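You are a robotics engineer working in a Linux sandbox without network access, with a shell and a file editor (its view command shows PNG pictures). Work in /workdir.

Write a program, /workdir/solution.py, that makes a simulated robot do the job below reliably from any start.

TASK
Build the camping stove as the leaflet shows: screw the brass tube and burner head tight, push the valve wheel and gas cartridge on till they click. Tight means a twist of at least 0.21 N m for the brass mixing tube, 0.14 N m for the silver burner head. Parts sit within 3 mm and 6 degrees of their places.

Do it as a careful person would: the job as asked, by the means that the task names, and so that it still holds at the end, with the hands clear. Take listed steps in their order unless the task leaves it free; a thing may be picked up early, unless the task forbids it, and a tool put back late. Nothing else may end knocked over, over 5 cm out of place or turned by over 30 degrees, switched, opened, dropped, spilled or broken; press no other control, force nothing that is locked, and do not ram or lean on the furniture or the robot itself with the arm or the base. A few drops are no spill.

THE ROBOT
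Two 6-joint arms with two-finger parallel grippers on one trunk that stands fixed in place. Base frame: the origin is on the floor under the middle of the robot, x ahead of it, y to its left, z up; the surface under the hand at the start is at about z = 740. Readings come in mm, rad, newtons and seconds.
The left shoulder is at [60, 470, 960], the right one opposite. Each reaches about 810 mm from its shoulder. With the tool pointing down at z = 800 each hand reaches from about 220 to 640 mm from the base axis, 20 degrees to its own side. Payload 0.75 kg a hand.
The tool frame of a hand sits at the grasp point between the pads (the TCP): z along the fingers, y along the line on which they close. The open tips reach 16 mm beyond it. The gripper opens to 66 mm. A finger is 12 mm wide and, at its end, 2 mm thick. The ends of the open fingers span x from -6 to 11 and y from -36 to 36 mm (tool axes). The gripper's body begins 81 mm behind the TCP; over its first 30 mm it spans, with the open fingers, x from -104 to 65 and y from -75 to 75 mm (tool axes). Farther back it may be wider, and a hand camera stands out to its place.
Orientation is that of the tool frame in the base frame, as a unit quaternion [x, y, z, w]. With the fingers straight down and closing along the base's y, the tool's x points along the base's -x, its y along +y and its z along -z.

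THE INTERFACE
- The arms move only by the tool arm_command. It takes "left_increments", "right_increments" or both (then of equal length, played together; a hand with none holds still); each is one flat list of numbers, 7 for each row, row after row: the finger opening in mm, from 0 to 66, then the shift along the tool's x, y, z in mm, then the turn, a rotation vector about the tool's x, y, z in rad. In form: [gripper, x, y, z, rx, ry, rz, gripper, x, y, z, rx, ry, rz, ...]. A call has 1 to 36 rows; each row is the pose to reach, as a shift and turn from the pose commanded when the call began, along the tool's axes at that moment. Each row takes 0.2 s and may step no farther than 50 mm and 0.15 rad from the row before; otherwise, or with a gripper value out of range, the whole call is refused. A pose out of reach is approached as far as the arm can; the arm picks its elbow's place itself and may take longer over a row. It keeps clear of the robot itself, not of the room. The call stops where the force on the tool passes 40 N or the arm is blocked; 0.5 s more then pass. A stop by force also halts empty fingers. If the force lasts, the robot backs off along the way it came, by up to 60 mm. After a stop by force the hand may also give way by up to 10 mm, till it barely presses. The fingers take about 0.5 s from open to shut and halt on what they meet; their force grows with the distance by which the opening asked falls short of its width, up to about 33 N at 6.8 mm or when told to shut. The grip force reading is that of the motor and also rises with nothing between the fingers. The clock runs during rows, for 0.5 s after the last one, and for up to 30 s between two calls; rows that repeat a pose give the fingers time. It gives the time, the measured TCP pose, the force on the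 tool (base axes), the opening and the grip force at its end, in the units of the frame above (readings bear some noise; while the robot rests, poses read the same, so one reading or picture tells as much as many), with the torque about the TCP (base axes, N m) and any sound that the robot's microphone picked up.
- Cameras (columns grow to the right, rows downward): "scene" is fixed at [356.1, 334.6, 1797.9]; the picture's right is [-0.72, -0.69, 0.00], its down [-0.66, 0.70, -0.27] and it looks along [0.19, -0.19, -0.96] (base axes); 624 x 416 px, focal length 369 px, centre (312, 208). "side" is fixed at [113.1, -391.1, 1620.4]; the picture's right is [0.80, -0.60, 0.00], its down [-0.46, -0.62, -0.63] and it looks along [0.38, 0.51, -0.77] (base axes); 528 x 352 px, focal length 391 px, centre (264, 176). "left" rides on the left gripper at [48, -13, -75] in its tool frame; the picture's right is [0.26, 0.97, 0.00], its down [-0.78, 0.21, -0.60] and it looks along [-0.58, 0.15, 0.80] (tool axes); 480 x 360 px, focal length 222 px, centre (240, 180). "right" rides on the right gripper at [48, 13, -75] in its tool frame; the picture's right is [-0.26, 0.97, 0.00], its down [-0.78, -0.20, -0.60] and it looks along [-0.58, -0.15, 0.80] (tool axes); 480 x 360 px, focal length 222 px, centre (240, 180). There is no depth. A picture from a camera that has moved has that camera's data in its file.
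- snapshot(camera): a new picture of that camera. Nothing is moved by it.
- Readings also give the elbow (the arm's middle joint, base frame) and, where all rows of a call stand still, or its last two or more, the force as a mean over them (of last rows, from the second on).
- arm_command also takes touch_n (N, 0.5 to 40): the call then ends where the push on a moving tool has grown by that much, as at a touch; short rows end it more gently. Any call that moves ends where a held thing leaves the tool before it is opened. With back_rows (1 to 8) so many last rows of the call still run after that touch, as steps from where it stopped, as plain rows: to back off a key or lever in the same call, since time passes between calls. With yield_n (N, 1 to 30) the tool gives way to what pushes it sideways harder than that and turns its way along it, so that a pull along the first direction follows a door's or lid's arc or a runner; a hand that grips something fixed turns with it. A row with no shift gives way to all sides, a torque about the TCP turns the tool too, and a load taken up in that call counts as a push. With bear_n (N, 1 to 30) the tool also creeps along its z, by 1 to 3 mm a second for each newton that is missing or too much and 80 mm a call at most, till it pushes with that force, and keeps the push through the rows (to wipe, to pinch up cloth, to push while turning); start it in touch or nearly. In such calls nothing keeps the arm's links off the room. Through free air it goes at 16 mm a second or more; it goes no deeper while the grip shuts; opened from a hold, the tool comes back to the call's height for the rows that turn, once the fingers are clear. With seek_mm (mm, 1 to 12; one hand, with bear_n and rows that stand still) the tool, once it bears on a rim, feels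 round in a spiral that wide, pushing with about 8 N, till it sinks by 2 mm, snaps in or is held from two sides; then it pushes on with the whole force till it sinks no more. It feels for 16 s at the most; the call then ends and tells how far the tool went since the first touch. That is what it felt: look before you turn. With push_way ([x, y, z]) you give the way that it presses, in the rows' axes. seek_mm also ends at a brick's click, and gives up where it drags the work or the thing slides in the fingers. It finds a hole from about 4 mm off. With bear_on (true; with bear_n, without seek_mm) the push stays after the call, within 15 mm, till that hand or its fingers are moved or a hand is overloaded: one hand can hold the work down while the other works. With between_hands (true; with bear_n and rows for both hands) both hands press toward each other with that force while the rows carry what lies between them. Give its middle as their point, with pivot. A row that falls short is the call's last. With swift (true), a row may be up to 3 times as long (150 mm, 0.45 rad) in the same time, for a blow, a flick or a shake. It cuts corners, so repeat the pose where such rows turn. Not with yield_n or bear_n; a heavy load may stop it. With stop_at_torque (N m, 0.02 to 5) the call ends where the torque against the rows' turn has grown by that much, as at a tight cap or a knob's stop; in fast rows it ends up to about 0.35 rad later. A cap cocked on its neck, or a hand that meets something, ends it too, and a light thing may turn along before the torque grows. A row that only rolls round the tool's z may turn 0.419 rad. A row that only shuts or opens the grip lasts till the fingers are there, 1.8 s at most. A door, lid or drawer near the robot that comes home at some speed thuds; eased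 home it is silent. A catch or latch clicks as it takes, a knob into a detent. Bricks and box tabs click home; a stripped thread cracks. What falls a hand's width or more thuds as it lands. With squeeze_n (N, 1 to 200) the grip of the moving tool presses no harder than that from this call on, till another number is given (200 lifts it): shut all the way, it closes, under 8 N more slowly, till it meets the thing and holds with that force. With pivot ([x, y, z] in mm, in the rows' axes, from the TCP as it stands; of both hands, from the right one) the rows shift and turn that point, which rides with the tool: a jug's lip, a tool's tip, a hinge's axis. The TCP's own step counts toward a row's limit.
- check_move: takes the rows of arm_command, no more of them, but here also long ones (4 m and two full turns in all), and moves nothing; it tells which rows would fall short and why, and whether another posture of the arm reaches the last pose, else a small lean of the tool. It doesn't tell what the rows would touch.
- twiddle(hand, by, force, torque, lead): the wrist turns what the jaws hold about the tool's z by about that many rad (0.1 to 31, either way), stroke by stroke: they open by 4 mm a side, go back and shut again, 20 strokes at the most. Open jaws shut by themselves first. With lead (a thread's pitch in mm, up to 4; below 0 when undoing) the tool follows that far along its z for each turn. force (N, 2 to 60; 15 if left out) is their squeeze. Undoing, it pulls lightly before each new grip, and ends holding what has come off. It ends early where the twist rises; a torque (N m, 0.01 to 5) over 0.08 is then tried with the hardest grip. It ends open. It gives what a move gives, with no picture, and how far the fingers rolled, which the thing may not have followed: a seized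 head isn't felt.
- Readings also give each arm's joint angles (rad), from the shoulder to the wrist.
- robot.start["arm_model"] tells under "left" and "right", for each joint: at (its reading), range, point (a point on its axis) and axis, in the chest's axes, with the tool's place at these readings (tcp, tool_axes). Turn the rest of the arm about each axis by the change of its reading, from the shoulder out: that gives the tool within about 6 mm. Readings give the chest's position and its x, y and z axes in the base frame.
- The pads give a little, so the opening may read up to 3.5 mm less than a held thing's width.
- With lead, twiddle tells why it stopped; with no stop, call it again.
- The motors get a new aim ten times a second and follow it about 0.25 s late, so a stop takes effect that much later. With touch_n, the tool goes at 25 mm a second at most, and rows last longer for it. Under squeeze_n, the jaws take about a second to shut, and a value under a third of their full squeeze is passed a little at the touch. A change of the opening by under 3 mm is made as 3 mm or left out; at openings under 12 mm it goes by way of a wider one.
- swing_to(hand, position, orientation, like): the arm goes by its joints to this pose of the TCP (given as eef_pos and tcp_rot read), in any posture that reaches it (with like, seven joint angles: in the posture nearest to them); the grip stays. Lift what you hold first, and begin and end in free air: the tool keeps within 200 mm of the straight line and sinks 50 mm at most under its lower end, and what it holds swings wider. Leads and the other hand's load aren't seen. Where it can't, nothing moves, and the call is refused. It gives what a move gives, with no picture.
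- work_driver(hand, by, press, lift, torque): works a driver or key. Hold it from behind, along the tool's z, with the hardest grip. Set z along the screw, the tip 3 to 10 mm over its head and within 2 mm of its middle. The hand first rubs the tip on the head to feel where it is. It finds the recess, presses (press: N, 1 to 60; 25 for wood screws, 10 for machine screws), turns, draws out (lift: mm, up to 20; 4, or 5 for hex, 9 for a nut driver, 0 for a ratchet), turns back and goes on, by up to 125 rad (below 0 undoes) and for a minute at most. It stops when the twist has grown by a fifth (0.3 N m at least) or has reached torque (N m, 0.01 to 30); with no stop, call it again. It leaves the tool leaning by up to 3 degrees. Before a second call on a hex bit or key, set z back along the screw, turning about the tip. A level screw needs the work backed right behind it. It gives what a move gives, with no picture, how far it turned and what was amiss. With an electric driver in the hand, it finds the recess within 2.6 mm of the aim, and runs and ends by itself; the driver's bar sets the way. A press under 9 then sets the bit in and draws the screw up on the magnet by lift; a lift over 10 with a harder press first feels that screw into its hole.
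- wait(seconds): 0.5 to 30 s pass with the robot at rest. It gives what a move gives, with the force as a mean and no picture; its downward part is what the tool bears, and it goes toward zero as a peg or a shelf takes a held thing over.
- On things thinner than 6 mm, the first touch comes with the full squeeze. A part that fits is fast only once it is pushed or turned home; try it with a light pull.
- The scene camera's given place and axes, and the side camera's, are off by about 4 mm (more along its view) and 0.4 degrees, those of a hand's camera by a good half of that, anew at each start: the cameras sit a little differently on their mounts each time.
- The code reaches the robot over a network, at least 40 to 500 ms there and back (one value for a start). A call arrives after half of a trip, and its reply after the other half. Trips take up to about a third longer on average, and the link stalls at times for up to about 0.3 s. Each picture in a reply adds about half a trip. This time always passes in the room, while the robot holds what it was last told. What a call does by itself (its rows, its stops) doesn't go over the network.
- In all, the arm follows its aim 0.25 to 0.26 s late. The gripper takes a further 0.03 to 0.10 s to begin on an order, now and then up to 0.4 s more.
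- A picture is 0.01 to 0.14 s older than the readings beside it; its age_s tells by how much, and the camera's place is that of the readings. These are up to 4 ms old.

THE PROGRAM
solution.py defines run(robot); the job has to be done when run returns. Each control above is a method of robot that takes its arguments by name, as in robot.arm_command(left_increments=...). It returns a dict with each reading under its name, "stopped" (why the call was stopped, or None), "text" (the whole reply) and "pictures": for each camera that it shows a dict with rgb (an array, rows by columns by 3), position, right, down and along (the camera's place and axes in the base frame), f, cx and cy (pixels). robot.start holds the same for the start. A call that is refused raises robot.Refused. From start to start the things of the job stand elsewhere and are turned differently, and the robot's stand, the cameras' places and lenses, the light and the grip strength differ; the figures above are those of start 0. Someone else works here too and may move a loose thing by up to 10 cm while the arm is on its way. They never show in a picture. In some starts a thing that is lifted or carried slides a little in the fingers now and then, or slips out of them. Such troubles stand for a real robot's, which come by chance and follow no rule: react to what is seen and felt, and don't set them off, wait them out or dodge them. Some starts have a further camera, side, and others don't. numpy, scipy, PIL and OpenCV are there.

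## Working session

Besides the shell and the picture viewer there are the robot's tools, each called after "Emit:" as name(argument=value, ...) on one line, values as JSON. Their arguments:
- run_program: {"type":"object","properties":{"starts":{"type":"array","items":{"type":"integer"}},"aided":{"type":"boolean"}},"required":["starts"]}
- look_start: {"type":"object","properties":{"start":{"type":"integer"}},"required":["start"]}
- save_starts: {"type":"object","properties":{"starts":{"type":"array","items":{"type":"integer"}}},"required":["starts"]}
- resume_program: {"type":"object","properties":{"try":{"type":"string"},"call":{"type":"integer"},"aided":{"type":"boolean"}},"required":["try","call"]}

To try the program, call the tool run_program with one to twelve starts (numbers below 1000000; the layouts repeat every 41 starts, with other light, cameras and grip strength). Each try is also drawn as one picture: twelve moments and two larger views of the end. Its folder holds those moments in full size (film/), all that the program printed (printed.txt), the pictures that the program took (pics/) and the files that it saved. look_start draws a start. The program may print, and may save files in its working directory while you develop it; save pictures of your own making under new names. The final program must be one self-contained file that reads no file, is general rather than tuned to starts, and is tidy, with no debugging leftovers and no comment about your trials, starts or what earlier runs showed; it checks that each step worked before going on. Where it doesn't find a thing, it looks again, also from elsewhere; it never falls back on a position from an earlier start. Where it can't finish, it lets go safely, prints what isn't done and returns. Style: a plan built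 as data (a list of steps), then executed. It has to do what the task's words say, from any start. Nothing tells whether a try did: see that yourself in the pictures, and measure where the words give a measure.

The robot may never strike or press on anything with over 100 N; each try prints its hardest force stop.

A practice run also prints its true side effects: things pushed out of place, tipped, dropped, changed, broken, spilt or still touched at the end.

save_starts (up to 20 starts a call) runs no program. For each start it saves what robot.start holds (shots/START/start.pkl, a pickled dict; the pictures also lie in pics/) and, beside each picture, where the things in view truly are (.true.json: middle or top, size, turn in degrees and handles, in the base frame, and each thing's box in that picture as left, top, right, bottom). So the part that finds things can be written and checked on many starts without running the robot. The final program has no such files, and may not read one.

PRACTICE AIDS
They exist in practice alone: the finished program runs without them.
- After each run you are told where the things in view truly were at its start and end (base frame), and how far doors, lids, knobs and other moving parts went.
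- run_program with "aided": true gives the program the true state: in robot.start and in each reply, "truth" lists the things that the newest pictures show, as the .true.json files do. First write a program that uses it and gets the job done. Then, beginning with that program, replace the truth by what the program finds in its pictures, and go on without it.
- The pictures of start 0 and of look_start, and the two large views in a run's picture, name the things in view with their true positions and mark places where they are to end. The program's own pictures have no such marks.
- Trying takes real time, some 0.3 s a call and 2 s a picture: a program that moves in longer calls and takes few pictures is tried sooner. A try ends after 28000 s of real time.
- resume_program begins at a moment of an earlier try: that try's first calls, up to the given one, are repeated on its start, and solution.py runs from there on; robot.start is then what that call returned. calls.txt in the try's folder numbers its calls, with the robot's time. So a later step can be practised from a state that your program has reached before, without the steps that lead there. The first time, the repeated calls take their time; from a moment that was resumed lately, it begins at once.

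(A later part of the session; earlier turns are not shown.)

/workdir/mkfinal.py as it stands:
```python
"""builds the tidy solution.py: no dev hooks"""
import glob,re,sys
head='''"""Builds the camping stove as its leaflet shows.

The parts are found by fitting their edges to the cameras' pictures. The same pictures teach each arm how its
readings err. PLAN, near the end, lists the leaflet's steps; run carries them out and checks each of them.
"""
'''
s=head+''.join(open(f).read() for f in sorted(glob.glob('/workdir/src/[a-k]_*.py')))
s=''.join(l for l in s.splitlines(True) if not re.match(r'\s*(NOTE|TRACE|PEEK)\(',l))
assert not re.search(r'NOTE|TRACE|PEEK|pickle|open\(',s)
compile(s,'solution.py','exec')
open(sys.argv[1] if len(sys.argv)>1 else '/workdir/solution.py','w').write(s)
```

Emit:
run_program(starts=[873,874,864,865,871,875,877,879,882,884,886,889])

```text
start 873: the program ran to its end; ended at 2187 s after 950 calls; force stops 0; side effects: none; picture: runs/059_start873/film.png
truly, at the start (base frame, mm): black slotted dish middle [328.0, -184.0, 763.0], turned 84.0 degrees; steel pot arm middle [374.0, 489.0, 789.0], turned 0.0 degrees; steel pot arm middle [374.0, 439.0, 789.0], turned 0.0 degrees; steel pot arm middle [374.0, 389.0, 789.0], turned 0.0 degrees; gold wind petal middle [508.0, 524.0, 784.0], turned 0.0 degrees; gold wind petal middle [508.0, 484.0, 784.0], turned 0.0 degrees; gold wind petal middle [508.0, 444.0, 784.0], turned 0.0 degrees; gold wind petal middle [508.0, 404.0, 784.0], turned 0.0 degrees; gold wind petal middle [508.0, 364.0, 784.0], turned 0.0 degrees; gold wind petal middle [508.0, 324.0, 784.0], turned 0.0 degrees; brass mixing tube middle [394.0, 27.0, 772.0], turned 141.0 degrees; silver burner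 head middle [301.0, -19.0, 762.0], turned -29.0 degrees; black valve wheel middle [470.0, -97.0, 763.0], turned 13.0 degrees; blue gas cartridge middle [573.0, -33.0, 787.0], turned -180.0 degrees; orange stove body middle [458.0, 166.0, 786.0], turned -90.0 degrees; stove board middle [458.0, 140.0, 753.0], turned -90.0 degrees
truly, at the end (base frame, mm): black slotted dish middle [458.0, 200.0, 801.0], turned 30.0 degrees; steel pot arm middle [416.0, 174.0, 831.0], turned -150.0 degrees; steel pot arm middle [458.0, 250.0, 831.0], turned 90.0 degrees; steel pot arm middle [502.0, 177.0, 831.0], turned -30.0 degrees; gold wind petal middle [489.0, 253.0, 825.0], turned -30.0 degrees; gold wind petal middle [519.0, 200.0, 825.0], turned -90.0 degrees; gold wind petal middle [428.0, 253.0, 825.0], turned 30.0 degrees; gold wind petal middle [397.0, 201.0, 825.0], turned -90.0 degrees; gold wind petal middle [427.0, 148.0, 825.0], turned -31.0 degrees; gold wind petal middle [488.0, 147.0, 825.0], turned 30.0 degrees; brass mixing tube middle [458.0, 200.0, 823.0], turned 127.0 degrees; silver burner head middle [458.0, 200.0, 838.0], turned -8.0 degrees; black valve wheel middle [458.0, 106.0, 816.0], turned 53.0 degrees; blue gas cartridge middle [457.0, -6.0, 788.0], turned 180.0 degrees; green hiking shorts middle [529.0, -543.0, 773.0], its own corners (two of the hem, then the upper outer ends) [[481.0, -533.0, 741.0], [487.0, -650.0, 741.0], [596.0, -664.0, 745.0], [622.0, -515.0, 743.0]], the middle of its top edge [550.0, -619.0, 741.0], 19% lying open; orange stove body middle [458.0, 167.0, 787.0], turned -90.0 degrees
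Trying again: the wheel isn't where it was.
Trying again: the stove had stuck aslant in its nest.
Trying again: the pot arm 2 has slid in the fingers.
The stove is built.

start 874: the program ran to its end; ended at 2515 s after 1041 calls; force stops 0; side effects: none; picture: runs/059_start874/film.png
truly, at the start (base frame, mm): black slotted dish middle [545.0, -223.0, 763.0], turned 14.0 degrees; steel pot arm middle [474.0, 489.0, 789.0], turned 0.0 degrees; steel pot arm middle [474.0, 439.0, 789.0], turned 0.0 degrees; steel pot arm middle [474.0, 389.0, 789.0], turned 0.0 degrees; gold wind petal middle [608.0, 524.0, 784.0], turned 0.0 degrees; gold wind petal middle [608.0, 484.0, 784.0], turned 0.0 degrees; gold wind petal middle [608.0, 444.0, 784.0], turned 0.0 degrees; gold wind petal middle [608.0, 404.0, 784.0], turned 0.0 degrees; gold wind petal middle [608.0, 364.0, 784.0], turned 0.0 degrees; gold wind petal middle [608.0, 324.0, 784.0], turned 0.0 degrees; brass mixing tube middle [499.0, 8.0, 772.0], turned -108.0 degrees; silver burner head middle [591.0, 41.0, 762.0], turned 178.0 degrees; black valve wheel middle [545.0, -77.0, 763.0], turned -97.0 degrees; blue gas cartridge middle [673.0, -33.0, 787.0], turned -180.0 degrees; orange stove body middle [558.0, 166.0, 786.0], turned -90.0 degrees; stove board middle [558.0, 140.0, 753.0], turned -90.0 degrees
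truly, at the end (base frame, mm): black slotted dish middle [514.0, 186.0, 801.0], turned 35.0 degrees; steel pot arm middle [473.0, 158.0, 831.0], turned -145.0 degrees; steel pot arm middle [510.0, 236.0, 831.0], turned 94.0 degrees; steel pot arm middle [558.0, 165.0, 831.0], turned -25.0 degrees; gold wind petal middle [540.0, 241.0, 825.0], turned -25.0 degrees; gold wind petal middle [574.0, 193.0, 825.0], turned -84.0 degrees; gold wind petal middle [479.0, 236.0, 825.0], turned 35.0 degrees; gold wind petal middle [453.0, 181.0, 825.0], turned -85.0 degrees; gold wind petal middle [489.0, 130.0, 825.0], turned -24.0 degrees; gold wind petal middle [550.0, 137.0, 825.0], turned 37.0 degrees; brass mixing tube middle [514.0, 186.0, 823.0], turned -104.0 degrees; silver burner head middle [514.0, 186.0, 838.0], turned -180.0 degrees; black valve wheel middle [522.0, 93.0, 816.0], turned -64.0 degrees; blue gas cartridge middle [530.0, -20.0, 788.0], turned -176.0 degrees; green hiking shorts middle [629.0, -543.0, 773.0], its own corners (two of the hem, then the upper outer ends) [[581.0, -533.0, 741.0], [587.0, -650.0, 741.0], [696.0, -664.0, 745.0], [722.0, -515.0, 743.0]], the middle of its top edge [650.0, -619.0, 741.0], 19% lying open
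Trying again: no hand gets at the petal 1.
Trying again: no hand gets at the petal 1.
Trying again: no hand gets at the petal 1.
Trying again: no hand gets at the petal 1.
Trying again: no hand gets at the petal 1.
Trying again: no hand gets at the petal 1.
Stopping: no hand gets at the petal 1.
Not done: petal 1, petal 2, petal 5.

start 864: the program ran to its end; ended at 2547 s after 1009 calls; force stops 0; side effects: none; picture: runs/059_start864/film.png
truly, at the start (base frame, mm): black slotted dish middle [515.0, -339.0, 763.0], turned -46.0 degrees; steel pot arm middle [424.0, 389.0, 789.0], turned 0.0 degrees; steel pot arm middle [424.0, 339.0, 789.0], turned 0.0 degrees; steel pot arm middle [424.0, 289.0, 789.0], turned 0.0 degrees; gold wind petal middle [558.0, 424.0, 784.0], turned 0.0 degrees; gold wind petal middle [558.0, 384.0, 784.0], turned 0.0 degrees; gold wind petal middle [558.0, 344.0, 784.0], turned 0.0 degrees; gold wind petal middle [558.0, 304.0, 784.0], turned 0.0 degrees; gold wind petal middle [558.0, 264.0, 784.0], turned 0.0 degrees; gold wind petal middle [558.0, 224.0, 784.0], turned 0.0 degrees; brass mixing tube middle [606.0, 70.0, 772.0], turned 18.0 degrees; silver burner head middle [519.0, -145.0, 762.0], turned -55.0 degrees; black valve wheel middle [392.0, 3.0, 763.0], turned 154.0 degrees; blue gas cartridge middle [623.0, -133.0, 787.0], turned -180.0 degrees; orange stove body middle [508.0, 66.0, 786.0], turned -90.0 degrees; stove board middle [508.0, 40.0, 753.0], turned -90.0 degrees
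truly, at the end (base frame, mm): black slotted dish middle [462.0, 86.0, 801.0], turned 35.0 degrees; steel pot arm middle [422.0, 58.0, 831.0], turned -145.0 degrees; steel pot arm middle [458.0, 136.0, 831.0], turned 95.0 degrees; steel pot arm middle [507.0, 66.0, 831.0], turned -25.0 degrees; gold wind petal middle [488.0, 141.0, 825.0], turned -25.0 degrees; gold wind petal middle [523.0, 92.0, 825.0], turned -85.0 degrees; gold wind petal middle [428.0, 136.0, 825.0], turned -145.0 degrees; gold wind petal middle [402.0, 81.0, 825.0], turned -85.0 degrees; gold wind petal middle [437.0, 31.0, 825.0], turned -25.0 degrees; gold wind petal middle [497.0, 37.0, 825.0], turned -145.0 degrees; brass mixing tube middle [462.0, 87.0, 823.0], turned 0.0 degrees; silver burner head middle [462.0, 87.0, 838.0], turned 4.0 degrees; black valve wheel middle [471.0, -7.0, 816.0], turned 159.0 degrees; blue gas cartridge middle [482.0, -118.0, 788.0], turned 37.0 degrees; green hiking shorts middle [579.0, -643.0, 773.0], its own corners (two of the hem, then the upper outer ends) [[531.0, -633.0, 741.0], [537.0, -750.0, 741.0], [646.0, -764.0, 745.0], [672.0, -615.0, 743.0]], the middle of its top edge [600.0, -719.0, 741.0], 19% lying open
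Trying again: the petal 2 doesn't go into its seat.
The stove is built.

start 865: the program ran to its end; ended at 2893 s after 1040 calls; force stops 0; side effects: none; picture: runs/059_start865/film.png
truly, at the start (base frame, mm): black slotted dish middle [539.0, -312.0, 763.0], turned 70.0 degrees; steel pot arm middle [473.0, 439.0, 789.0], turned 0.0 degrees; steel pot arm middle [473.0, 389.0, 789.0], turned 0.0 degrees; steel pot arm middle [473.0, 339.0, 789.0], turned 0.0 degrees; gold wind petal middle [608.0, 474.0, 784.0], turned 0.0 degrees; gold wind petal middle [608.0, 434.0, 784.0], turned 0.0 degrees; gold wind petal middle [608.0, 394.0, 784.0], turned 0.0 degrees; gold wind petal middle [608.0, 354.0, 784.0], turned 0.0 degrees; gold wind petal middle [608.0, 314.0, 784.0], turned 0.0 degrees; gold wind petal middle [608.0, 274.0, 784.0], turned 0.0 degrees; brass mixing tube middle [708.0, 136.0, 772.0], turned 81.0 degrees; silver burner head middle [491.0, -47.0, 762.0], turned 96.0 degrees; black valve wheel middle [406.0, 7.0, 763.0], turned -39.0 degrees; blue gas cartridge middle [673.0, -83.0, 787.0], turned -180.0 degrees; orange stove body middle [558.0, 117.0, 786.0], turned -90.0 degrees; stove board middle [558.0, 90.0, 753.0], turned -90.0 degrees
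truly, at the end (base frame, mm): black slotted dish middle [515.0, 137.0, 801.0], turned 35.0 degrees; steel pot arm middle [475.0, 109.0, 831.0], turned -145.0 degrees; steel pot arm middle [511.0, 186.0, 831.0], turned 95.0 degrees; steel pot arm middle [560.0, 116.0, 831.0], turned -25.0 degrees; gold wind petal middle [541.0, 192.0, 825.0], turned -25.0 degrees; gold wind petal middle [575.0, 142.0, 825.0], turned -85.0 degrees; gold wind petal middle [480.0, 187.0, 825.0], turned 35.0 degrees; gold wind petal middle [454.0, 131.0, 825.0], turned -84.0 degrees; gold wind petal middle [490.0, 81.0, 825.0], turned -24.0 degrees; gold wind petal middle [550.0, 87.0, 825.0], turned -145.0 degrees; brass mixing tube middle [515.0, 137.0, 823.0], turned 20.0 degrees; silver burner head middle [515.0, 137.0, 838.0], turned 96.0 degrees; black valve wheel middle [522.0, 43.0, 816.0], turned -24.0 degrees; blue gas cartridge middle [534.0, -68.0, 788.0], turned -174.0 degrees; green hiking shorts middle [629.0, -592.0, 773.0], its own corners (two of the hem, then the upper outer ends) [[582.0, -582.0, 741.0], [587.0, -699.0, 741.0], [696.0, -714.0, 745.0], [722.0, -565.0, 743.0]], the middle of its top edge [651.0, -669.0, 741.0], 19% lying open
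Trying again: the stove had stuck aslant in its nest.
Trying again: the petal 5 doesn't go into its seat.
Trying again: the petal 5 doesn't go into its seat.
The stove is built.

start 871: the program ran to its end; ended at 2636 s after 1006 calls; force stops 0; side effects: none; picture: runs/059_start871/film.png
truly, at the start (base frame, mm): black slotted dish middle [508.0, -430.0, 763.0], turned -19.0 degrees; steel pot arm middle [373.0, 289.0, 789.0], turned 0.0 degrees; steel pot arm middle [373.0, 239.0, 789.0], turned 0.0 degrees; steel pot arm middle [373.0, 189.0, 789.0], turned 0.0 degrees; gold wind petal middle [508.0, 324.0, 784.0], turned 0.0 degrees; gold wind petal middle [508.0, 284.0, 784.0], turned 0.0 degrees; gold wind petal middle [508.0, 244.0, 784.0], turned 0.0 degrees; gold wind petal middle [508.0, 204.0, 784.0], turned 0.0 degrees; gold wind petal middle [508.0, 164.0, 784.0], turned 0.0 degrees; gold wind petal middle [508.0, 124.0, 784.0], turned 0.0 degrees; brass mixing tube middle [317.0, -346.0, 772.0], turned 5.0 degrees; silver burner head middle [448.0, -222.0, 762.0], turned 2.0 degrees; black valve wheel middle [396.0, -317.0, 763.0], turned 99.0 degrees; blue gas cartridge middle [573.0, -233.0, 787.0], turned -180.0 degrees; orange stove body middle [458.0, -33.0, 786.0], turned -90.0 degrees; stove board middle [458.0, -60.0, 753.0], turned -90.0 degrees
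truly, at the end (base frame, mm): black slotted dish middle [459.0, 0.0, 801.0], turned -90.0 degrees; steel pot arm middle [416.0, -24.0, 831.0], turned -150.0 degrees; steel pot arm middle [459.0, 49.0, 831.0], turned 90.0 degrees; steel pot arm middle [501.0, -25.0, 831.0], turned -30.0 degrees; gold wind petal middle [490.0, 53.0, 825.0], turned -30.0 degrees; gold wind petal middle [520.0, 0.0, 825.0], turned -90.0 degrees; gold wind petal middle [429.0, 53.0, 825.0], turned -150.0 degrees; gold wind petal middle [398.0, 0.0, 825.0], turned -90.0 degrees; gold wind petal middle [428.0, -52.0, 825.0], turned -30.0 degrees; gold wind petal middle [489.0, -53.0, 825.0], turned -150.0 degrees; brass mixing tube middle [459.0, 0.0, 823.0], turned -99.0 degrees; silver burner head middle [459.0, 0.0, 838.0], turned -54.0 degrees; black valve wheel middle [459.0, -94.0, 816.0], turned 143.0 degrees; blue gas cartridge middle [462.0, -206.0, 788.0], turned -178.0 degrees; green hiking shorts middle [529.0, -742.0, 773.0], its own corners (two of the hem, then the upper outer ends) [[482.0, -732.0, 741.0], [487.0, -849.0, 741.0], [596.0, -864.0, 745.0], [622.0, -715.0, 743.0]], the middle of its top edge [551.0, -819.0, 741.0], 19% lying open
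Trying again: the cartridge doesn't sit right.
The stove is built.

start 875: the program ran to its end; ended at 2695 s after 953 calls; force stops 0; side effects: none; picture: runs/059_start875/film.png
truly, at the start (base frame, mm): black slotted dish middle [394.0, -321.0, 763.0], turned -116.0 degrees; steel pot arm middle [424.0, 389.0, 789.0], turned 0.0 degrees; steel pot arm middle [424.0, 339.0, 789.0], turned 0.0 degrees; steel pot arm middle [424.0, 289.0, 789.0], turned 0.0 degrees; gold wind petal middle [558.0, 424.0, 784.0], turned 0.0 degrees; gold wind petal middle [558.0, 384.0, 784.0], turned 0.0 degrees; gold wind petal middle [558.0, 344.0, 784.0], turned 0.0 degrees; gold wind petal middle [558.0, 304.0, 784.0], turned 0.0 degrees; gold wind petal middle [558.0, 264.0, 784.0], turned 0.0 degrees; gold wind petal middle [558.0, 224.0, 784.0], turned 0.0 degrees; brass mixing tube middle [373.0, -32.0, 772.0], turned 50.0 degrees; silver burner head middle [354.0, -189.0, 762.0], turned -11.0 degrees; black valve wheel middle [487.0, -130.0, 763.0], turned 103.0 degrees; blue gas cartridge middle [623.0, -133.0, 787.0], turned -180.0 degrees; stove board middle [508.0, 40.0, 753.0], turned -90.0 degrees; orange stove body middle [508.0, 66.0, 786.0], turned -90.0 degrees
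truly, at the end (base frame, mm): black slotted dish middle [464.0, 89.0, 801.0], turned 35.0 degrees; steel pot arm middle [423.0, 60.0, 831.0], turned -145.0 degrees; steel pot arm middle [460.0, 138.0, 831.0], turned 95.0 degrees; steel pot arm middle [509.0, 68.0, 831.0], turned -25.0 degrees; gold wind petal middle [490.0, 144.0, 825.0], turned -25.0 degrees; gold wind petal middle [525.0, 94.0, 825.0], turned -85.0 degrees; gold wind petal middle [429.0, 139.0, 825.0], turned -145.0 degrees; gold wind petal middle [404.0, 84.0, 825.0], turned -85.0 degrees; gold wind petal middle [438.0, 34.0, 825.0], turned -25.0 degrees; gold wind petal middle [499.0, 39.0, 825.0], turned -145.0 degrees; brass mixing tube middle [464.0, 89.0, 823.0], turned 53.0 degrees; silver burner head middle [464.0, 89.0, 838.0], turned 157.0 degrees; black valve wheel middle [472.0, -4.0, 816.0], turned 137.0 degrees; blue gas cartridge middle [482.0, -115.0, 788.0], turned 8.0 degrees; green hiking shorts middle [579.0, -643.0, 773.0], its own corners (two of the hem, then the upper outer ends) [[531.0, -633.0, 741.0], [537.0, -750.0, 741.0], [646.0, -764.0, 745.0], [672.0, -615.0, 743.0]], the middle of its top edge [600.0, -719.0, 741.0], 19% lying open
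The stove is built.

start 877: the program ran to its end; ended at 2566 s after 986 calls; force stops 0; side effects: none; picture: runs/059_start877/film.png
truly, at the start (base frame, mm): black slotted dish middle [346.0, -445.0, 763.0], turned 69.0 degrees; steel pot arm middle [373.0, 289.0, 789.0], turned 0.0 degrees; steel pot arm middle [373.0, 239.0, 789.0], turned 0.0 degrees; steel pot arm middle [373.0, 189.0, 789.0], turned 0.0 degrees; gold wind petal middle [508.0, 324.0, 784.0], turned 0.0 degrees; gold wind petal middle [508.0, 284.0, 784.0], turned 0.0 degrees; gold wind petal middle [508.0, 244.0, 784.0], turned 0.0 degrees; gold wind petal middle [508.0, 204.0, 784.0], turned 0.0 degrees; gold wind petal middle [508.0, 164.0, 784.0], turned 0.0 degrees; gold wind petal middle [508.0, 124.0, 784.0], turned 0.0 degrees; brass mixing tube middle [406.0, -257.0, 772.0], turned 95.0 degrees; silver burner head middle [314.0, -84.0, 762.0], turned -125.0 degrees; black valve wheel middle [304.0, -326.0, 763.0], turned -17.0 degrees; blue gas cartridge middle [573.0, -233.0, 787.0], turned -180.0 degrees; orange stove body middle [458.0, -33.0, 786.0], turned -90.0 degrees; stove board middle [458.0, -60.0, 753.0], turned -90.0 degrees
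truly, at the end (base frame, mm): black slotted dish middle [458.0, 0.0, 801.0], turned -89.0 degrees; steel pot arm middle [416.0, -25.0, 831.0], turned -149.0 degrees; steel pot arm middle [458.0, 49.0, 831.0], turned 91.0 degrees; steel pot arm middle [502.0, -24.0, 831.0], turned -29.0 degrees; gold wind petal middle [488.0, 53.0, 825.0], turned -29.0 degrees; gold wind petal middle [519.0, 0.0, 825.0], turned -89.0 degrees; gold wind petal middle [427.0, 52.0, 825.0], turned -149.0 degrees; gold wind petal middle [398.0, -1.0, 825.0], turned -89.0 degrees; gold wind petal middle [429.0, -53.0, 825.0], turned -29.0 degrees; gold wind petal middle [489.0, -52.0, 825.0], turned -149.0 degrees; brass mixing tube middle [458.0, 0.0, 823.0], turned 128.0 degrees; silver burner head middle [458.0, 0.0, 838.0], turned 173.0 degrees; black valve wheel middle [459.0, -94.0, 816.0], turned 28.0 degrees; blue gas cartridge middle [461.0, -206.0, 788.0], turned 172.0 degrees; green hiking shorts middle [529.0, -742.0, 773.0], its own corners (two of the hem, then the upper outer ends) [[482.0, -732.0, 741.0], [487.0, -849.0, 741.0], [596.0, -864.0, 745.0], [622.0, -715.0, 743.0]], the middle of its top edge [551.0, -819.0, 741.0], 19% lying open
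Trying again: there is no free way for the right hand.
The stove is built.

start 879: the program ran to its end; ended at 2088 s after 802 calls; force stops 0; side effects: none; picture: runs/059_start879/film.png
truly, at the start (base frame, mm): black slotted dish middle [378.0, -362.0, 763.0], turned 93.0 degrees; steel pot arm middle [324.0, 389.0, 789.0], turned 0.0 degrees; steel pot arm middle [324.0, 339.0, 789.0], turned 0.0 degrees; steel pot arm middle [324.0, 289.0, 789.0], turned 0.0 degrees; gold wind petal middle [458.0, 424.0, 784.0], turned 0.0 degrees; gold wind petal middle [458.0, 384.0, 784.0], turned 0.0 degrees; gold wind petal middle [458.0, 344.0, 784.0], turned 0.0 degrees; gold wind petal middle [458.0, 304.0, 784.0], turned 0.0 degrees; gold wind petal middle [458.0, 264.0, 784.0], turned 0.0 degrees; gold wind petal middle [458.0, 224.0, 784.0], turned 0.0 degrees; brass mixing tube middle [274.0, 95.0, 772.0], turned -3.0 degrees; silver burner head middle [388.0, -101.0, 762.0], turned 123.0 degrees; black valve wheel middle [311.0, 33.0, 763.0], turned -142.0 degrees; blue gas cartridge middle [523.0, -133.0, 787.0], turned -180.0 degrees; orange stove body middle [408.0, 66.0, 786.0], turned -90.0 degrees; stove board middle [408.0, 40.0, 753.0], turned -90.0 degrees
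truly, at the end (base frame, mm): black slotted dish middle [408.0, 100.0, 801.0], turned -90.0 degrees; steel pot arm middle [365.0, 75.0, 831.0], turned -150.0 degrees; steel pot arm middle [408.0, 150.0, 831.0], turned 90.0 degrees; steel pot arm middle [452.0, 75.0, 831.0], turned -30.0 degrees; gold wind petal middle [439.0, 152.0, 825.0], turned -30.0 degrees; gold wind petal middle [469.0, 99.0, 825.0], turned -90.0 degrees; gold wind petal middle [378.0, 153.0, 825.0], turned 30.0 degrees; gold wind petal middle [347.0, 100.0, 825.0], turned -90.0 degrees; gold wind petal middle [378.0, 47.0, 825.0], turned -30.0 degrees; gold wind petal middle [439.0, 47.0, 825.0], turned -150.0 degrees; brass mixing tube middle [408.0, 100.0, 823.0], turned -16.0 degrees; silver burner head middle [408.0, 100.0, 838.0], turned 170.0 degrees; black valve wheel middle [408.0, 6.0, 816.0], turned -144.0 degrees; blue gas cartridge middle [408.0, -105.0, 788.0], turned 174.0 degrees; green hiking shorts middle [479.0, -643.0, 773.0], its own corners (two of the hem, then the upper outer ends) [[431.0, -633.0, 741.0], [437.0, -750.0, 741.0], [546.0, -764.0, 745.0], [572.0, -615.0, 743.0]], the middle of its top edge [500.0, -719.0, 741.0], 19% lying open
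Trying again: the stove had stuck aslant in its nest.
The stove is built.

start 882: the program ran to its end; ended at 3172 s after 1159 calls; force stops 1, the hardest at 40 N; side effects: none; picture: runs/059_start882/film.png
truly, at the start (base frame, mm): black slotted dish middle [588.0, -298.0, 763.0], turned -71.0 degrees; steel pot arm middle [474.0, 439.0, 789.0], turned 0.0 degrees; steel pot arm middle [474.0, 389.0, 789.0], turned 0.0 degrees; steel pot arm middle [474.0, 339.0, 789.0], turned 0.0 degrees; gold wind petal middle [608.0, 474.0, 784.0], turned 0.0 degrees; gold wind petal middle [608.0, 434.0, 784.0], turned 0.0 degrees; gold wind petal middle [608.0, 394.0, 784.0], turned 0.0 degrees; gold wind petal middle [608.0, 354.0, 784.0], turned 0.0 degrees; gold wind petal middle [608.0, 314.0, 784.0], turned 0.0 degrees; gold wind petal middle [608.0, 274.0, 784.0], turned 0.0 degrees; brass mixing tube middle [668.0, 104.0, 772.0], turned -172.0 degrees; silver burner head middle [554.0, -170.0, 762.0], turned 116.0 degrees; black valve wheel middle [524.0, -40.0, 763.0], turned -80.0 degrees; blue gas cartridge middle [673.0, -83.0, 787.0], turned -180.0 degrees; stove board middle [558.0, 90.0, 753.0], turned -90.0 degrees; orange stove body middle [558.0, 116.0, 786.0], turned -90.0 degrees
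truly, at the end (base frame, mm): black slotted dish middle [515.0, 135.0, 801.0], turned 35.0 degrees; steel pot arm middle [474.0, 107.0, 831.0], turned -145.0 degrees; steel pot arm middle [511.0, 184.0, 831.0], turned 95.0 degrees; steel pot arm middle [560.0, 114.0, 831.0], turned -25.0 degrees; gold wind petal middle [541.0, 190.0, 825.0], turned -25.0 degrees; gold wind petal middle [575.0, 140.0, 825.0], turned -85.0 degrees; gold wind petal middle [481.0, 185.0, 825.0], turned 35.0 degrees; gold wind petal middle [454.0, 130.0, 825.0], turned -85.0 degrees; gold wind petal middle [488.0, 80.0, 825.0], turned -25.0 degrees; gold wind petal middle [549.0, 85.0, 825.0], turned -145.0 degrees; brass mixing tube middle [515.0, 136.0, 823.0], turned 159.0 degrees; silver burner head middle [515.0, 136.0, 838.0], turned 149.0 degrees; black valve wheel middle [522.0, 42.0, 816.0], turned -93.0 degrees; blue gas cartridge middle [530.0, -70.0, 788.0], turned -176.0 degrees; green hiking shorts middle [629.0, -593.0, 773.0], its own corners (two of the hem, then the upper outer ends) [[581.0, -583.0, 741.0], [587.0, -700.0, 741.0], [696.0, -714.0, 745.0], [722.0, -565.0, 743.0]], the middle of its top edge [650.0, -669.0, 741.0], 19% lying open
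Trying again: the stove had stuck aslant in its nest.
Trying again: the pot arm 2 doesn't go into its seat.
Trying again: the pot arm 2 doesn't go into its seat.
The stove is built.

start 884: the program ran to its end; ended at 2520 s after 969 calls; force stops 0; side effects: none; picture: runs/059_start884/film.png
truly, at the start (base frame, mm): black slotted dish middle [605.0, -282.0, 763.0], turned -47.0 degrees; steel pot arm middle [473.0, 489.0, 789.0], turned 0.0 degrees; steel pot arm middle [473.0, 439.0, 789.0], turned 0.0 degrees; steel pot arm middle [473.0, 389.0, 789.0], turned 0.0 degrees; gold wind petal middle [608.0, 524.0, 784.0], turned 0.0 degrees; gold wind petal middle [608.0, 484.0, 784.0], turned 0.0 degrees; gold wind petal middle [608.0, 444.0, 784.0], turned 0.0 degrees; gold wind petal middle [608.0, 404.0, 784.0], turned 0.0 degrees; gold wind petal middle [608.0, 364.0, 784.0], turned 0.0 degrees; gold wind petal middle [608.0, 324.0, 784.0], turned 0.0 degrees; brass mixing tube middle [398.0, 70.0, 772.0], turned 178.0 degrees; silver burner head middle [491.0, -72.0, 762.0], turned 100.0 degrees; black valve wheel middle [506.0, -19.0, 763.0], turned -101.0 degrees; blue gas cartridge middle [673.0, -33.0, 787.0], turned -180.0 degrees; orange stove body middle [558.0, 167.0, 786.0], turned -90.0 degrees; stove board middle [558.0, 140.0, 753.0], turned -90.0 degrees
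truly, at the end (base frame, mm): black slotted dish middle [515.0, 186.0, 801.0], turned 35.0 degrees; steel pot arm middle [474.0, 158.0, 831.0], turned -145.0 degrees; steel pot arm middle [511.0, 235.0, 831.0], turned 95.0 degrees; steel pot arm middle [559.0, 165.0, 831.0], turned -25.0 degrees; gold wind petal middle [540.0, 241.0, 825.0], turned -25.0 degrees; gold wind petal middle [575.0, 191.0, 825.0], turned -85.0 degrees; gold wind petal middle [480.0, 236.0, 825.0], turned 35.0 degrees; gold wind petal middle [454.0, 181.0, 825.0], turned -85.0 degrees; gold wind petal middle [488.0, 131.0, 825.0], turned -25.0 degrees; gold wind petal middle [549.0, 136.0, 825.0], turned 35.0 degrees; brass mixing tube middle [514.0, 187.0, 823.0], turned -151.0 degrees; silver burner head middle [514.0, 187.0, 838.0], turned 129.0 degrees; black valve wheel middle [522.0, 93.0, 816.0], turned -69.0 degrees; blue gas cartridge middle [532.0, -19.0, 788.0], turned -175.0 degrees; green hiking shorts middle [629.0, -542.0, 773.0], its own corners (two of the hem, then the upper outer ends) [[581.0, -532.0, 741.0], [587.0, -649.0, 741.0], [696.0, -664.0, 745.0], [722.0, -515.0, 743.0]], the middle of its top edge [651.0, -619.0, 741.0], 19% lying open
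Trying again: the head sits askew in the fingers.
Trying again: the stove had stuck aslant in its nest.
The stove is built.

start 886: the program ran to its end; ended at 2330 s after 1001 calls; force stops 0; side effects: none; picture: runs/059_start886/film.png
truly, at the start (base frame, mm): black slotted dish middle [398.0, -405.0, 763.0], turned -90.0 degrees; steel pot arm middle [324.0, 289.0, 789.0], turned 0.0 degrees; steel pot arm middle [324.0, 239.0, 789.0], turned 0.0 degrees; steel pot arm middle [324.0, 189.0, 789.0], turned 0.0 degrees; gold wind petal middle [458.0, 324.0, 784.0], turned 0.0 degrees; gold wind petal middle [458.0, 284.0, 784.0], turned 0.0 degrees; gold wind petal middle [458.0, 244.0, 784.0], turned 0.0 degrees; gold wind petal middle [458.0, 204.0, 784.0], turned 0.0 degrees; gold wind petal middle [458.0, 164.0, 784.0], turned 0.0 degrees; gold wind petal middle [458.0, 124.0, 784.0], turned 0.0 degrees; brass mixing tube middle [442.0, -258.0, 772.0], turned 86.0 degrees; silver burner head middle [301.0, -18.0, 762.0], turned -3.0 degrees; black valve wheel middle [357.0, -254.0, 763.0], turned -37.0 degrees; blue gas cartridge middle [523.0, -233.0, 787.0], turned -180.0 degrees; orange stove body middle [408.0, -34.0, 786.0], turned -90.0 degrees; stove board middle [408.0, -60.0, 753.0], turned -90.0 degrees
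truly, at the end (base frame, mm): black slotted dish middle [409.0, 0.0, 801.0], turned -90.0 degrees; steel pot arm middle [366.0, -25.0, 831.0], turned -150.0 degrees; steel pot arm middle [409.0, 49.0, 831.0], turned 91.0 degrees; steel pot arm middle [452.0, -25.0, 831.0], turned -29.0 degrees; gold wind petal middle [440.0, 53.0, 825.0], turned -30.0 degrees; gold wind petal middle [470.0, 0.0, 825.0], turned -90.0 degrees; gold wind petal middle [378.0, 52.0, 825.0], turned 30.0 degrees; gold wind petal middle [348.0, 0.0, 825.0], turned -90.0 degrees; gold wind petal middle [379.0, -53.0, 825.0], turned -30.0 degrees; gold wind petal middle [440.0, -52.0, 825.0], turned -150.0 degrees; brass mixing tube middle [409.0, 1.0, 823.0], turned 83.0 degrees; silver burner head middle [409.0, 1.0, 838.0], turned -44.0 degrees; black valve wheel middle [409.0, -93.0, 816.0], turned 6.0 degrees; blue gas cartridge middle [409.0, -205.0, 788.0], turned 172.0 degrees; green hiking shorts middle [479.0, -743.0, 773.0], its own corners (two of the hem, then the upper outer ends) [[431.0, -733.0, 741.0], [437.0, -850.0, 741.0], [546.0, -864.0, 745.0], [572.0, -715.0, 743.0]], the middle of its top edge [500.0, -819.0, 741.0], 19% lying open
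Trying again: the head slipped out of the right hand.
Trying again: the stove had stuck aslant in its nest.
Trying again: the petal 5 has slid in the fingers.
The stove is built.

start 889: the program ran to its end; ended at 2327 s after 955 calls; force stops 0; side effects: none; picture: runs/059_start889/film.png
truly, at the start (base frame, mm): black slotted dish middle [498.0, -357.0, 763.0], turned 23.0 degrees; steel pot arm middle [374.0, 389.0, 789.0], turned 0.0 degrees; steel pot arm middle [374.0, 339.0, 789.0], turned 0.0 degrees; steel pot arm middle [374.0, 289.0, 789.0], turned 0.0 degrees; gold wind petal middle [508.0, 424.0, 784.0], turned 0.0 degrees; gold wind petal middle [508.0, 384.0, 784.0], turned 0.0 degrees; gold wind petal middle [508.0, 344.0, 784.0], turned 0.0 degrees; gold wind petal middle [508.0, 304.0, 784.0], turned 0.0 degrees; gold wind petal middle [508.0, 264.0, 784.0], turned 0.0 degrees; gold wind petal middle [508.0, 224.0, 784.0], turned 0.0 degrees; brass mixing tube middle [298.0, 2.0, 772.0], turned 68.0 degrees; silver burner head middle [356.0, 71.0, 762.0], turned -131.0 degrees; black valve wheel middle [488.0, -198.0, 763.0], turned -78.0 degrees; blue gas cartridge middle [573.0, -133.0, 787.0], turned -180.0 degrees; stove board middle [458.0, 40.0, 753.0], turned -90.0 degrees; orange stove body middle [458.0, 66.0, 786.0], turned -90.0 degrees
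truly, at the end (base frame, mm): black slotted dish middle [458.0, 101.0, 801.0], turned 151.0 degrees; steel pot arm middle [416.0, 76.0, 831.0], turned -149.0 degrees; steel pot arm middle [458.0, 150.0, 831.0], turned 91.0 degrees; steel pot arm middle [501.0, 77.0, 831.0], turned -30.0 degrees; gold wind petal middle [488.0, 154.0, 825.0], turned -30.0 degrees; gold wind petal middle [519.0, 101.0, 825.0], turned -89.0 degrees; gold wind petal middle [428.0, 154.0, 825.0], turned 30.0 degrees; gold wind petal middle [397.0, 100.0, 825.0], turned -89.0 degrees; gold wind petal middle [429.0, 48.0, 825.0], turned -29.0 degrees; gold wind petal middle [489.0, 48.0, 825.0], turned -149.0 degrees; brass mixing tube middle [458.0, 101.0, 823.0], turned 84.0 degrees; silver burner head middle [458.0, 101.0, 838.0], turned -170.0 degrees; black valve wheel middle [458.0, 7.0, 816.0], turned -63.0 degrees; blue gas cartridge middle [458.0, -105.0, 788.0], turned 167.0 degrees; green hiking shorts middle [529.0, -643.0, 773.0], its own corners (two of the hem, then the upper outer ends) [[481.0, -633.0, 741.0], [487.0, -750.0, 741.0], [596.0, -764.0, 745.0], [622.0, -615.0, 743.0]], the middle of its top edge [550.0, -719.0, 741.0], 19% lying open
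Trying again: the stove had stuck aslant in its nest.
The stove is built.
```

```bash
cd /workdir && python mkfinal.py && python lint.py solution.py; wc solution.py; cat runs/059_start874/notes.txt | tail -80
```

```text
  2475  15289 122115 solution.py
[2491] seated petal 4 [ 0.2   0.31 -0.12  5.1   0.03 -0.01] [0.5  0.71] 0.69
  l petal 5 n95 sup0.81 z1.1 [-0.19  0.03  0.39 -0.07  3.97  0.38] #197
[2491] seated petal 5 [-0.19  0.32  0.4   4.4   3.93  0.54] [0.39 0.81] 0.81
  l petal 6 n95 sup0.86 z0.3 [-0.03  0.03 -0.11  0.41 -0.12  0.12] #197
[2491] seated petal 6 [-0.03  0.35 -0.09  4.89 -0.13  0.12] [0.41 0.78] 0.86
  l look n264 sup0.69 z0.5 [-0.09 -0.11 -0.11  0.01  0.01 -0.02] #198
  l body n1683 sup0.60 z0.8 [-0.05 -0.32 -0.21 -0.04  0.06  0.05] #198
  l body n1682 sup0.60 z0.3 [-0.07 -0.37 -0.27 -0.08  0.1   0.05] #198
  l dish n1491 sup0.59 z0.6 [ 0.03 -0.05 -0.08  0.01  0.02  0.03] #198
  l pot arm 1 n133 sup0.66 z3.0 [ 0.01  0.09 -0.14 -4.02 -0.75  0.96] #198
[2497] seated pot arm 1 [ 0.01  0.42 -0.12  0.48 -0.78  0.93] [0.98 0.96] 0.66
  l pot arm 2 n144 sup0.77 z3.0 [ 0.09 -0.04  0.42  4.17 -0.44 -0.39] #198
[2497] seated pot arm 2 [ 0.09 -0.32  0.44 -0.32 -0.45 -0.37] [0.86 0.38] 0.77
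  l pot arm 3 n82 sup0.81 z0.6 [ 0.06 -0.    0.5   0.31 -0.61  0.29] #198
[2497] seated pot arm 3 [ 0.06 -0.    0.5   0.31 -0.61  0.29] [0.82 0.61] 0.81
  l petal 1 n123 sup0.79 z1.3 [-0.24  0.16  0.33  0.62  4.09  0.52] #198
[2497] seated petal 1 [-0.24  0.45  0.36  5.09  4.05  0.68] [0.46 0.73] 0.79
  l petal 2 n58 sup0.75 z1.2 [-0.24  0.1   0.22  1.08  3.93 -0.  ] #198
[2497] seated petal 2 [-0.24  0.4   0.24  5.55  3.9   0.15] [0.7  0.93] 0.75
  l petal 3 n55 sup0.77 z0.7 [-0.03  0.18 -0.18  0.92  0.64 -0.17] #198
[2497] seated petal 3 [-0.03  0.51 -0.16  5.39  0.64 -0.15] [0.78 0.96] 0.77
  l petal 4 n80 sup0.80 z0.5 [ 0.    0.05 -0.12  0.69  0.51 -0.11] #198
[2497] seated petal 4 [ 0.    0.37 -0.1   5.16  0.51 -0.09] [0.71 0.98] 0.8
  l petal 5 n122 sup0.83 z1.1 [-0.38  0.    0.19  0.28  4.37  0.18] #198
[2497] seated petal 5 [-0.38  0.3   0.2   4.75  4.34  0.35] [0.46 0.75] 0.83
  l petal 6 n92 sup0.68 z0.6 [-0.03  0.1  -0.21  0.83  0.03 -0.07] #198
[2497] seated petal 6 [-0.03  0.43 -0.19  5.3   0.04 -0.07] [0.59 0.71] 0.68
  l look n164 sup0.80 z1.0 [-0.03  0.26 -0.26  0.02  0.02  0.06] #199
  l body n2084 sup0.62 z0.7 [ 0.01  0.17  0.    0.09 -0.06 -0.06] #199
  l body n2085 sup0.62 z0.1 [ 0.03  0.2   0.04  0.11 -0.08 -0.06] #199
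  l dish n1523 sup0.59 z0.5 [ 0.    0.02  0.    0.02 -0.05 -0.01] #199
  l pot arm 1 n132 sup0.78 z3.0 [ 0.04  0.1   0.35  4.33 -0.95 -0.11] #199
[2504] seated pot arm 1 [ 0.04 -0.19  0.35 -0.17 -0.95 -0.07] [0.83 0.82] 0.78
  l pot arm 2 n125 sup0.73 z0.5 [-0.14  0.1   0.15  0.14  0.1  -0.34] #199
[2504] seated pot arm 2 [-0.14  0.1   0.15  0.14  0.1  -0.34] [0.89 0.57] 0.73
  l pot arm 3 n107 sup0.66 z2.5 [-0.17  0.02  0.78 -3.44 -0.68 -0.02] #199
[2504] seated pot arm 3 [-0.17  0.28  0.79  1.05 -0.67 -0.05] [0.91 0.54] 0.66
  l petal 1 n103 sup0.74 z1.1 [-0.05 -0.01  0.12  0.42  3.91 -0.09] #199
[2504] seated petal 1 [-0.05  0.29  0.13  4.89  3.89  0.06] [0.4  0.78] 0.74
  l petal 2 n83 sup0.83 z1.5 [-0.65  0.07  0.4   0.45  5.07  0.25] #199
[2504] seated petal 2 [-0.65  0.35  0.41  4.92  5.03  0.44] [0.42 0.9 ] 0.83
  l petal 3 n120 sup0.73 z0.8 [ 0.09  0.11 -0.22  1.04  0.2  -0.1 ] #199
[2504] seated petal 3 [ 0.09  0.44 -0.2   5.51  0.2  -0.09] [0.55 0.65] 0.73
  l petal 4 n40 sup0.78 z0.9 [ 0.07  0.19 -0.08  1.12  0.18 -0.34] #199
[2504] seated petal 4 [ 0.07  0.51 -0.06  5.59  0.2  -0.33] [0.91 1.27] 0.78
  l petal 5 n103 sup0.77 z1.2 [-0.2   0.03 -0.09  0.56  4.31 -0.03] #199
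[2504] seated petal 5 [-0.2   0.35 -0.07  5.03  4.29  0.14] [0.51 0.74] 0.77
  l petal 6 n100 sup0.65 z0.7 [-0.1   0.17 -0.06  1.02  0.43 -0.05] #199
[2504] seated petal 6 [-0.1   0.49 -0.04  5.49  0.43 -0.03] [0.68 1.  ] 0.65
[2504] judged pot arm 1 [ 0.01  0.27  0.35  0.48 -0.78  0.05] 3
[2504] judged pot arm 2 [-0.14 -0.29  0.44 -0.32 -0.45 -0.34] 3
[2504] judged pot arm 3 [-0.07 -0.    0.5   0.31 -0.61  0.23] 3
[2504] judged petal 1 [-0.24  0.36  0.32  5.09  4.05  0.36] 3
[2504] judged petal 2 [-0.24  0.4   0.41  5.1   3.9   0.25] 3
[2504] judged petal 3 [-0.03  0.49 -0.16  5.39  0.47 -0.09] 3
[2504] judged petal 4 [ 0.07  0.37 -0.1   5.16  0.2  -0.09] 3
[2504] judged petal 5 [-0.2   0.32  0.2   4.75  4.29  0.35] 3
[2504] judged petal 6 [-0.03  0.43 -0.09  5.3   0.04 -0.03] 3
CHECKPOINT petal1+ call 1039
[2504] STEP petal 1
[2504] TROUBLE no hand gets at the petal 1
CHECKPOINT petal1++ call 1039
[2504] STEP petal 1
[2504] TROUBLE no hand gets at the petal 1
CHECKPOINT petal1+++ call 1039
[2504] STEP petal 1
[2504] TROUBLE no hand gets at the petal 1
CHECKPOINT petal1++++ call 1039
[2504] STEP petal 1
[2504] TROUBLE no hand gets at the petal 1
CHECKPOINT petal1+++++ call 1039
[2504] STEP petal 1
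[2504] TROUBLE no hand gets at the petal 1
CHECKPOINT petal1++++++ call 1039
[2504] STEP petal 1
[2504] TROUBLE no hand gets at the petal 1
CHECKPOINT petal1+++++++ call 1039
[2504] STEP petal 1
[2504] TROUBLE no hand gets at the petal 1
real 3425.0579845600005 cpu 219.22011506 {'calls': 3012.631691005983, 'pics': 128.5738656920439} calls 1041 pics 200
```

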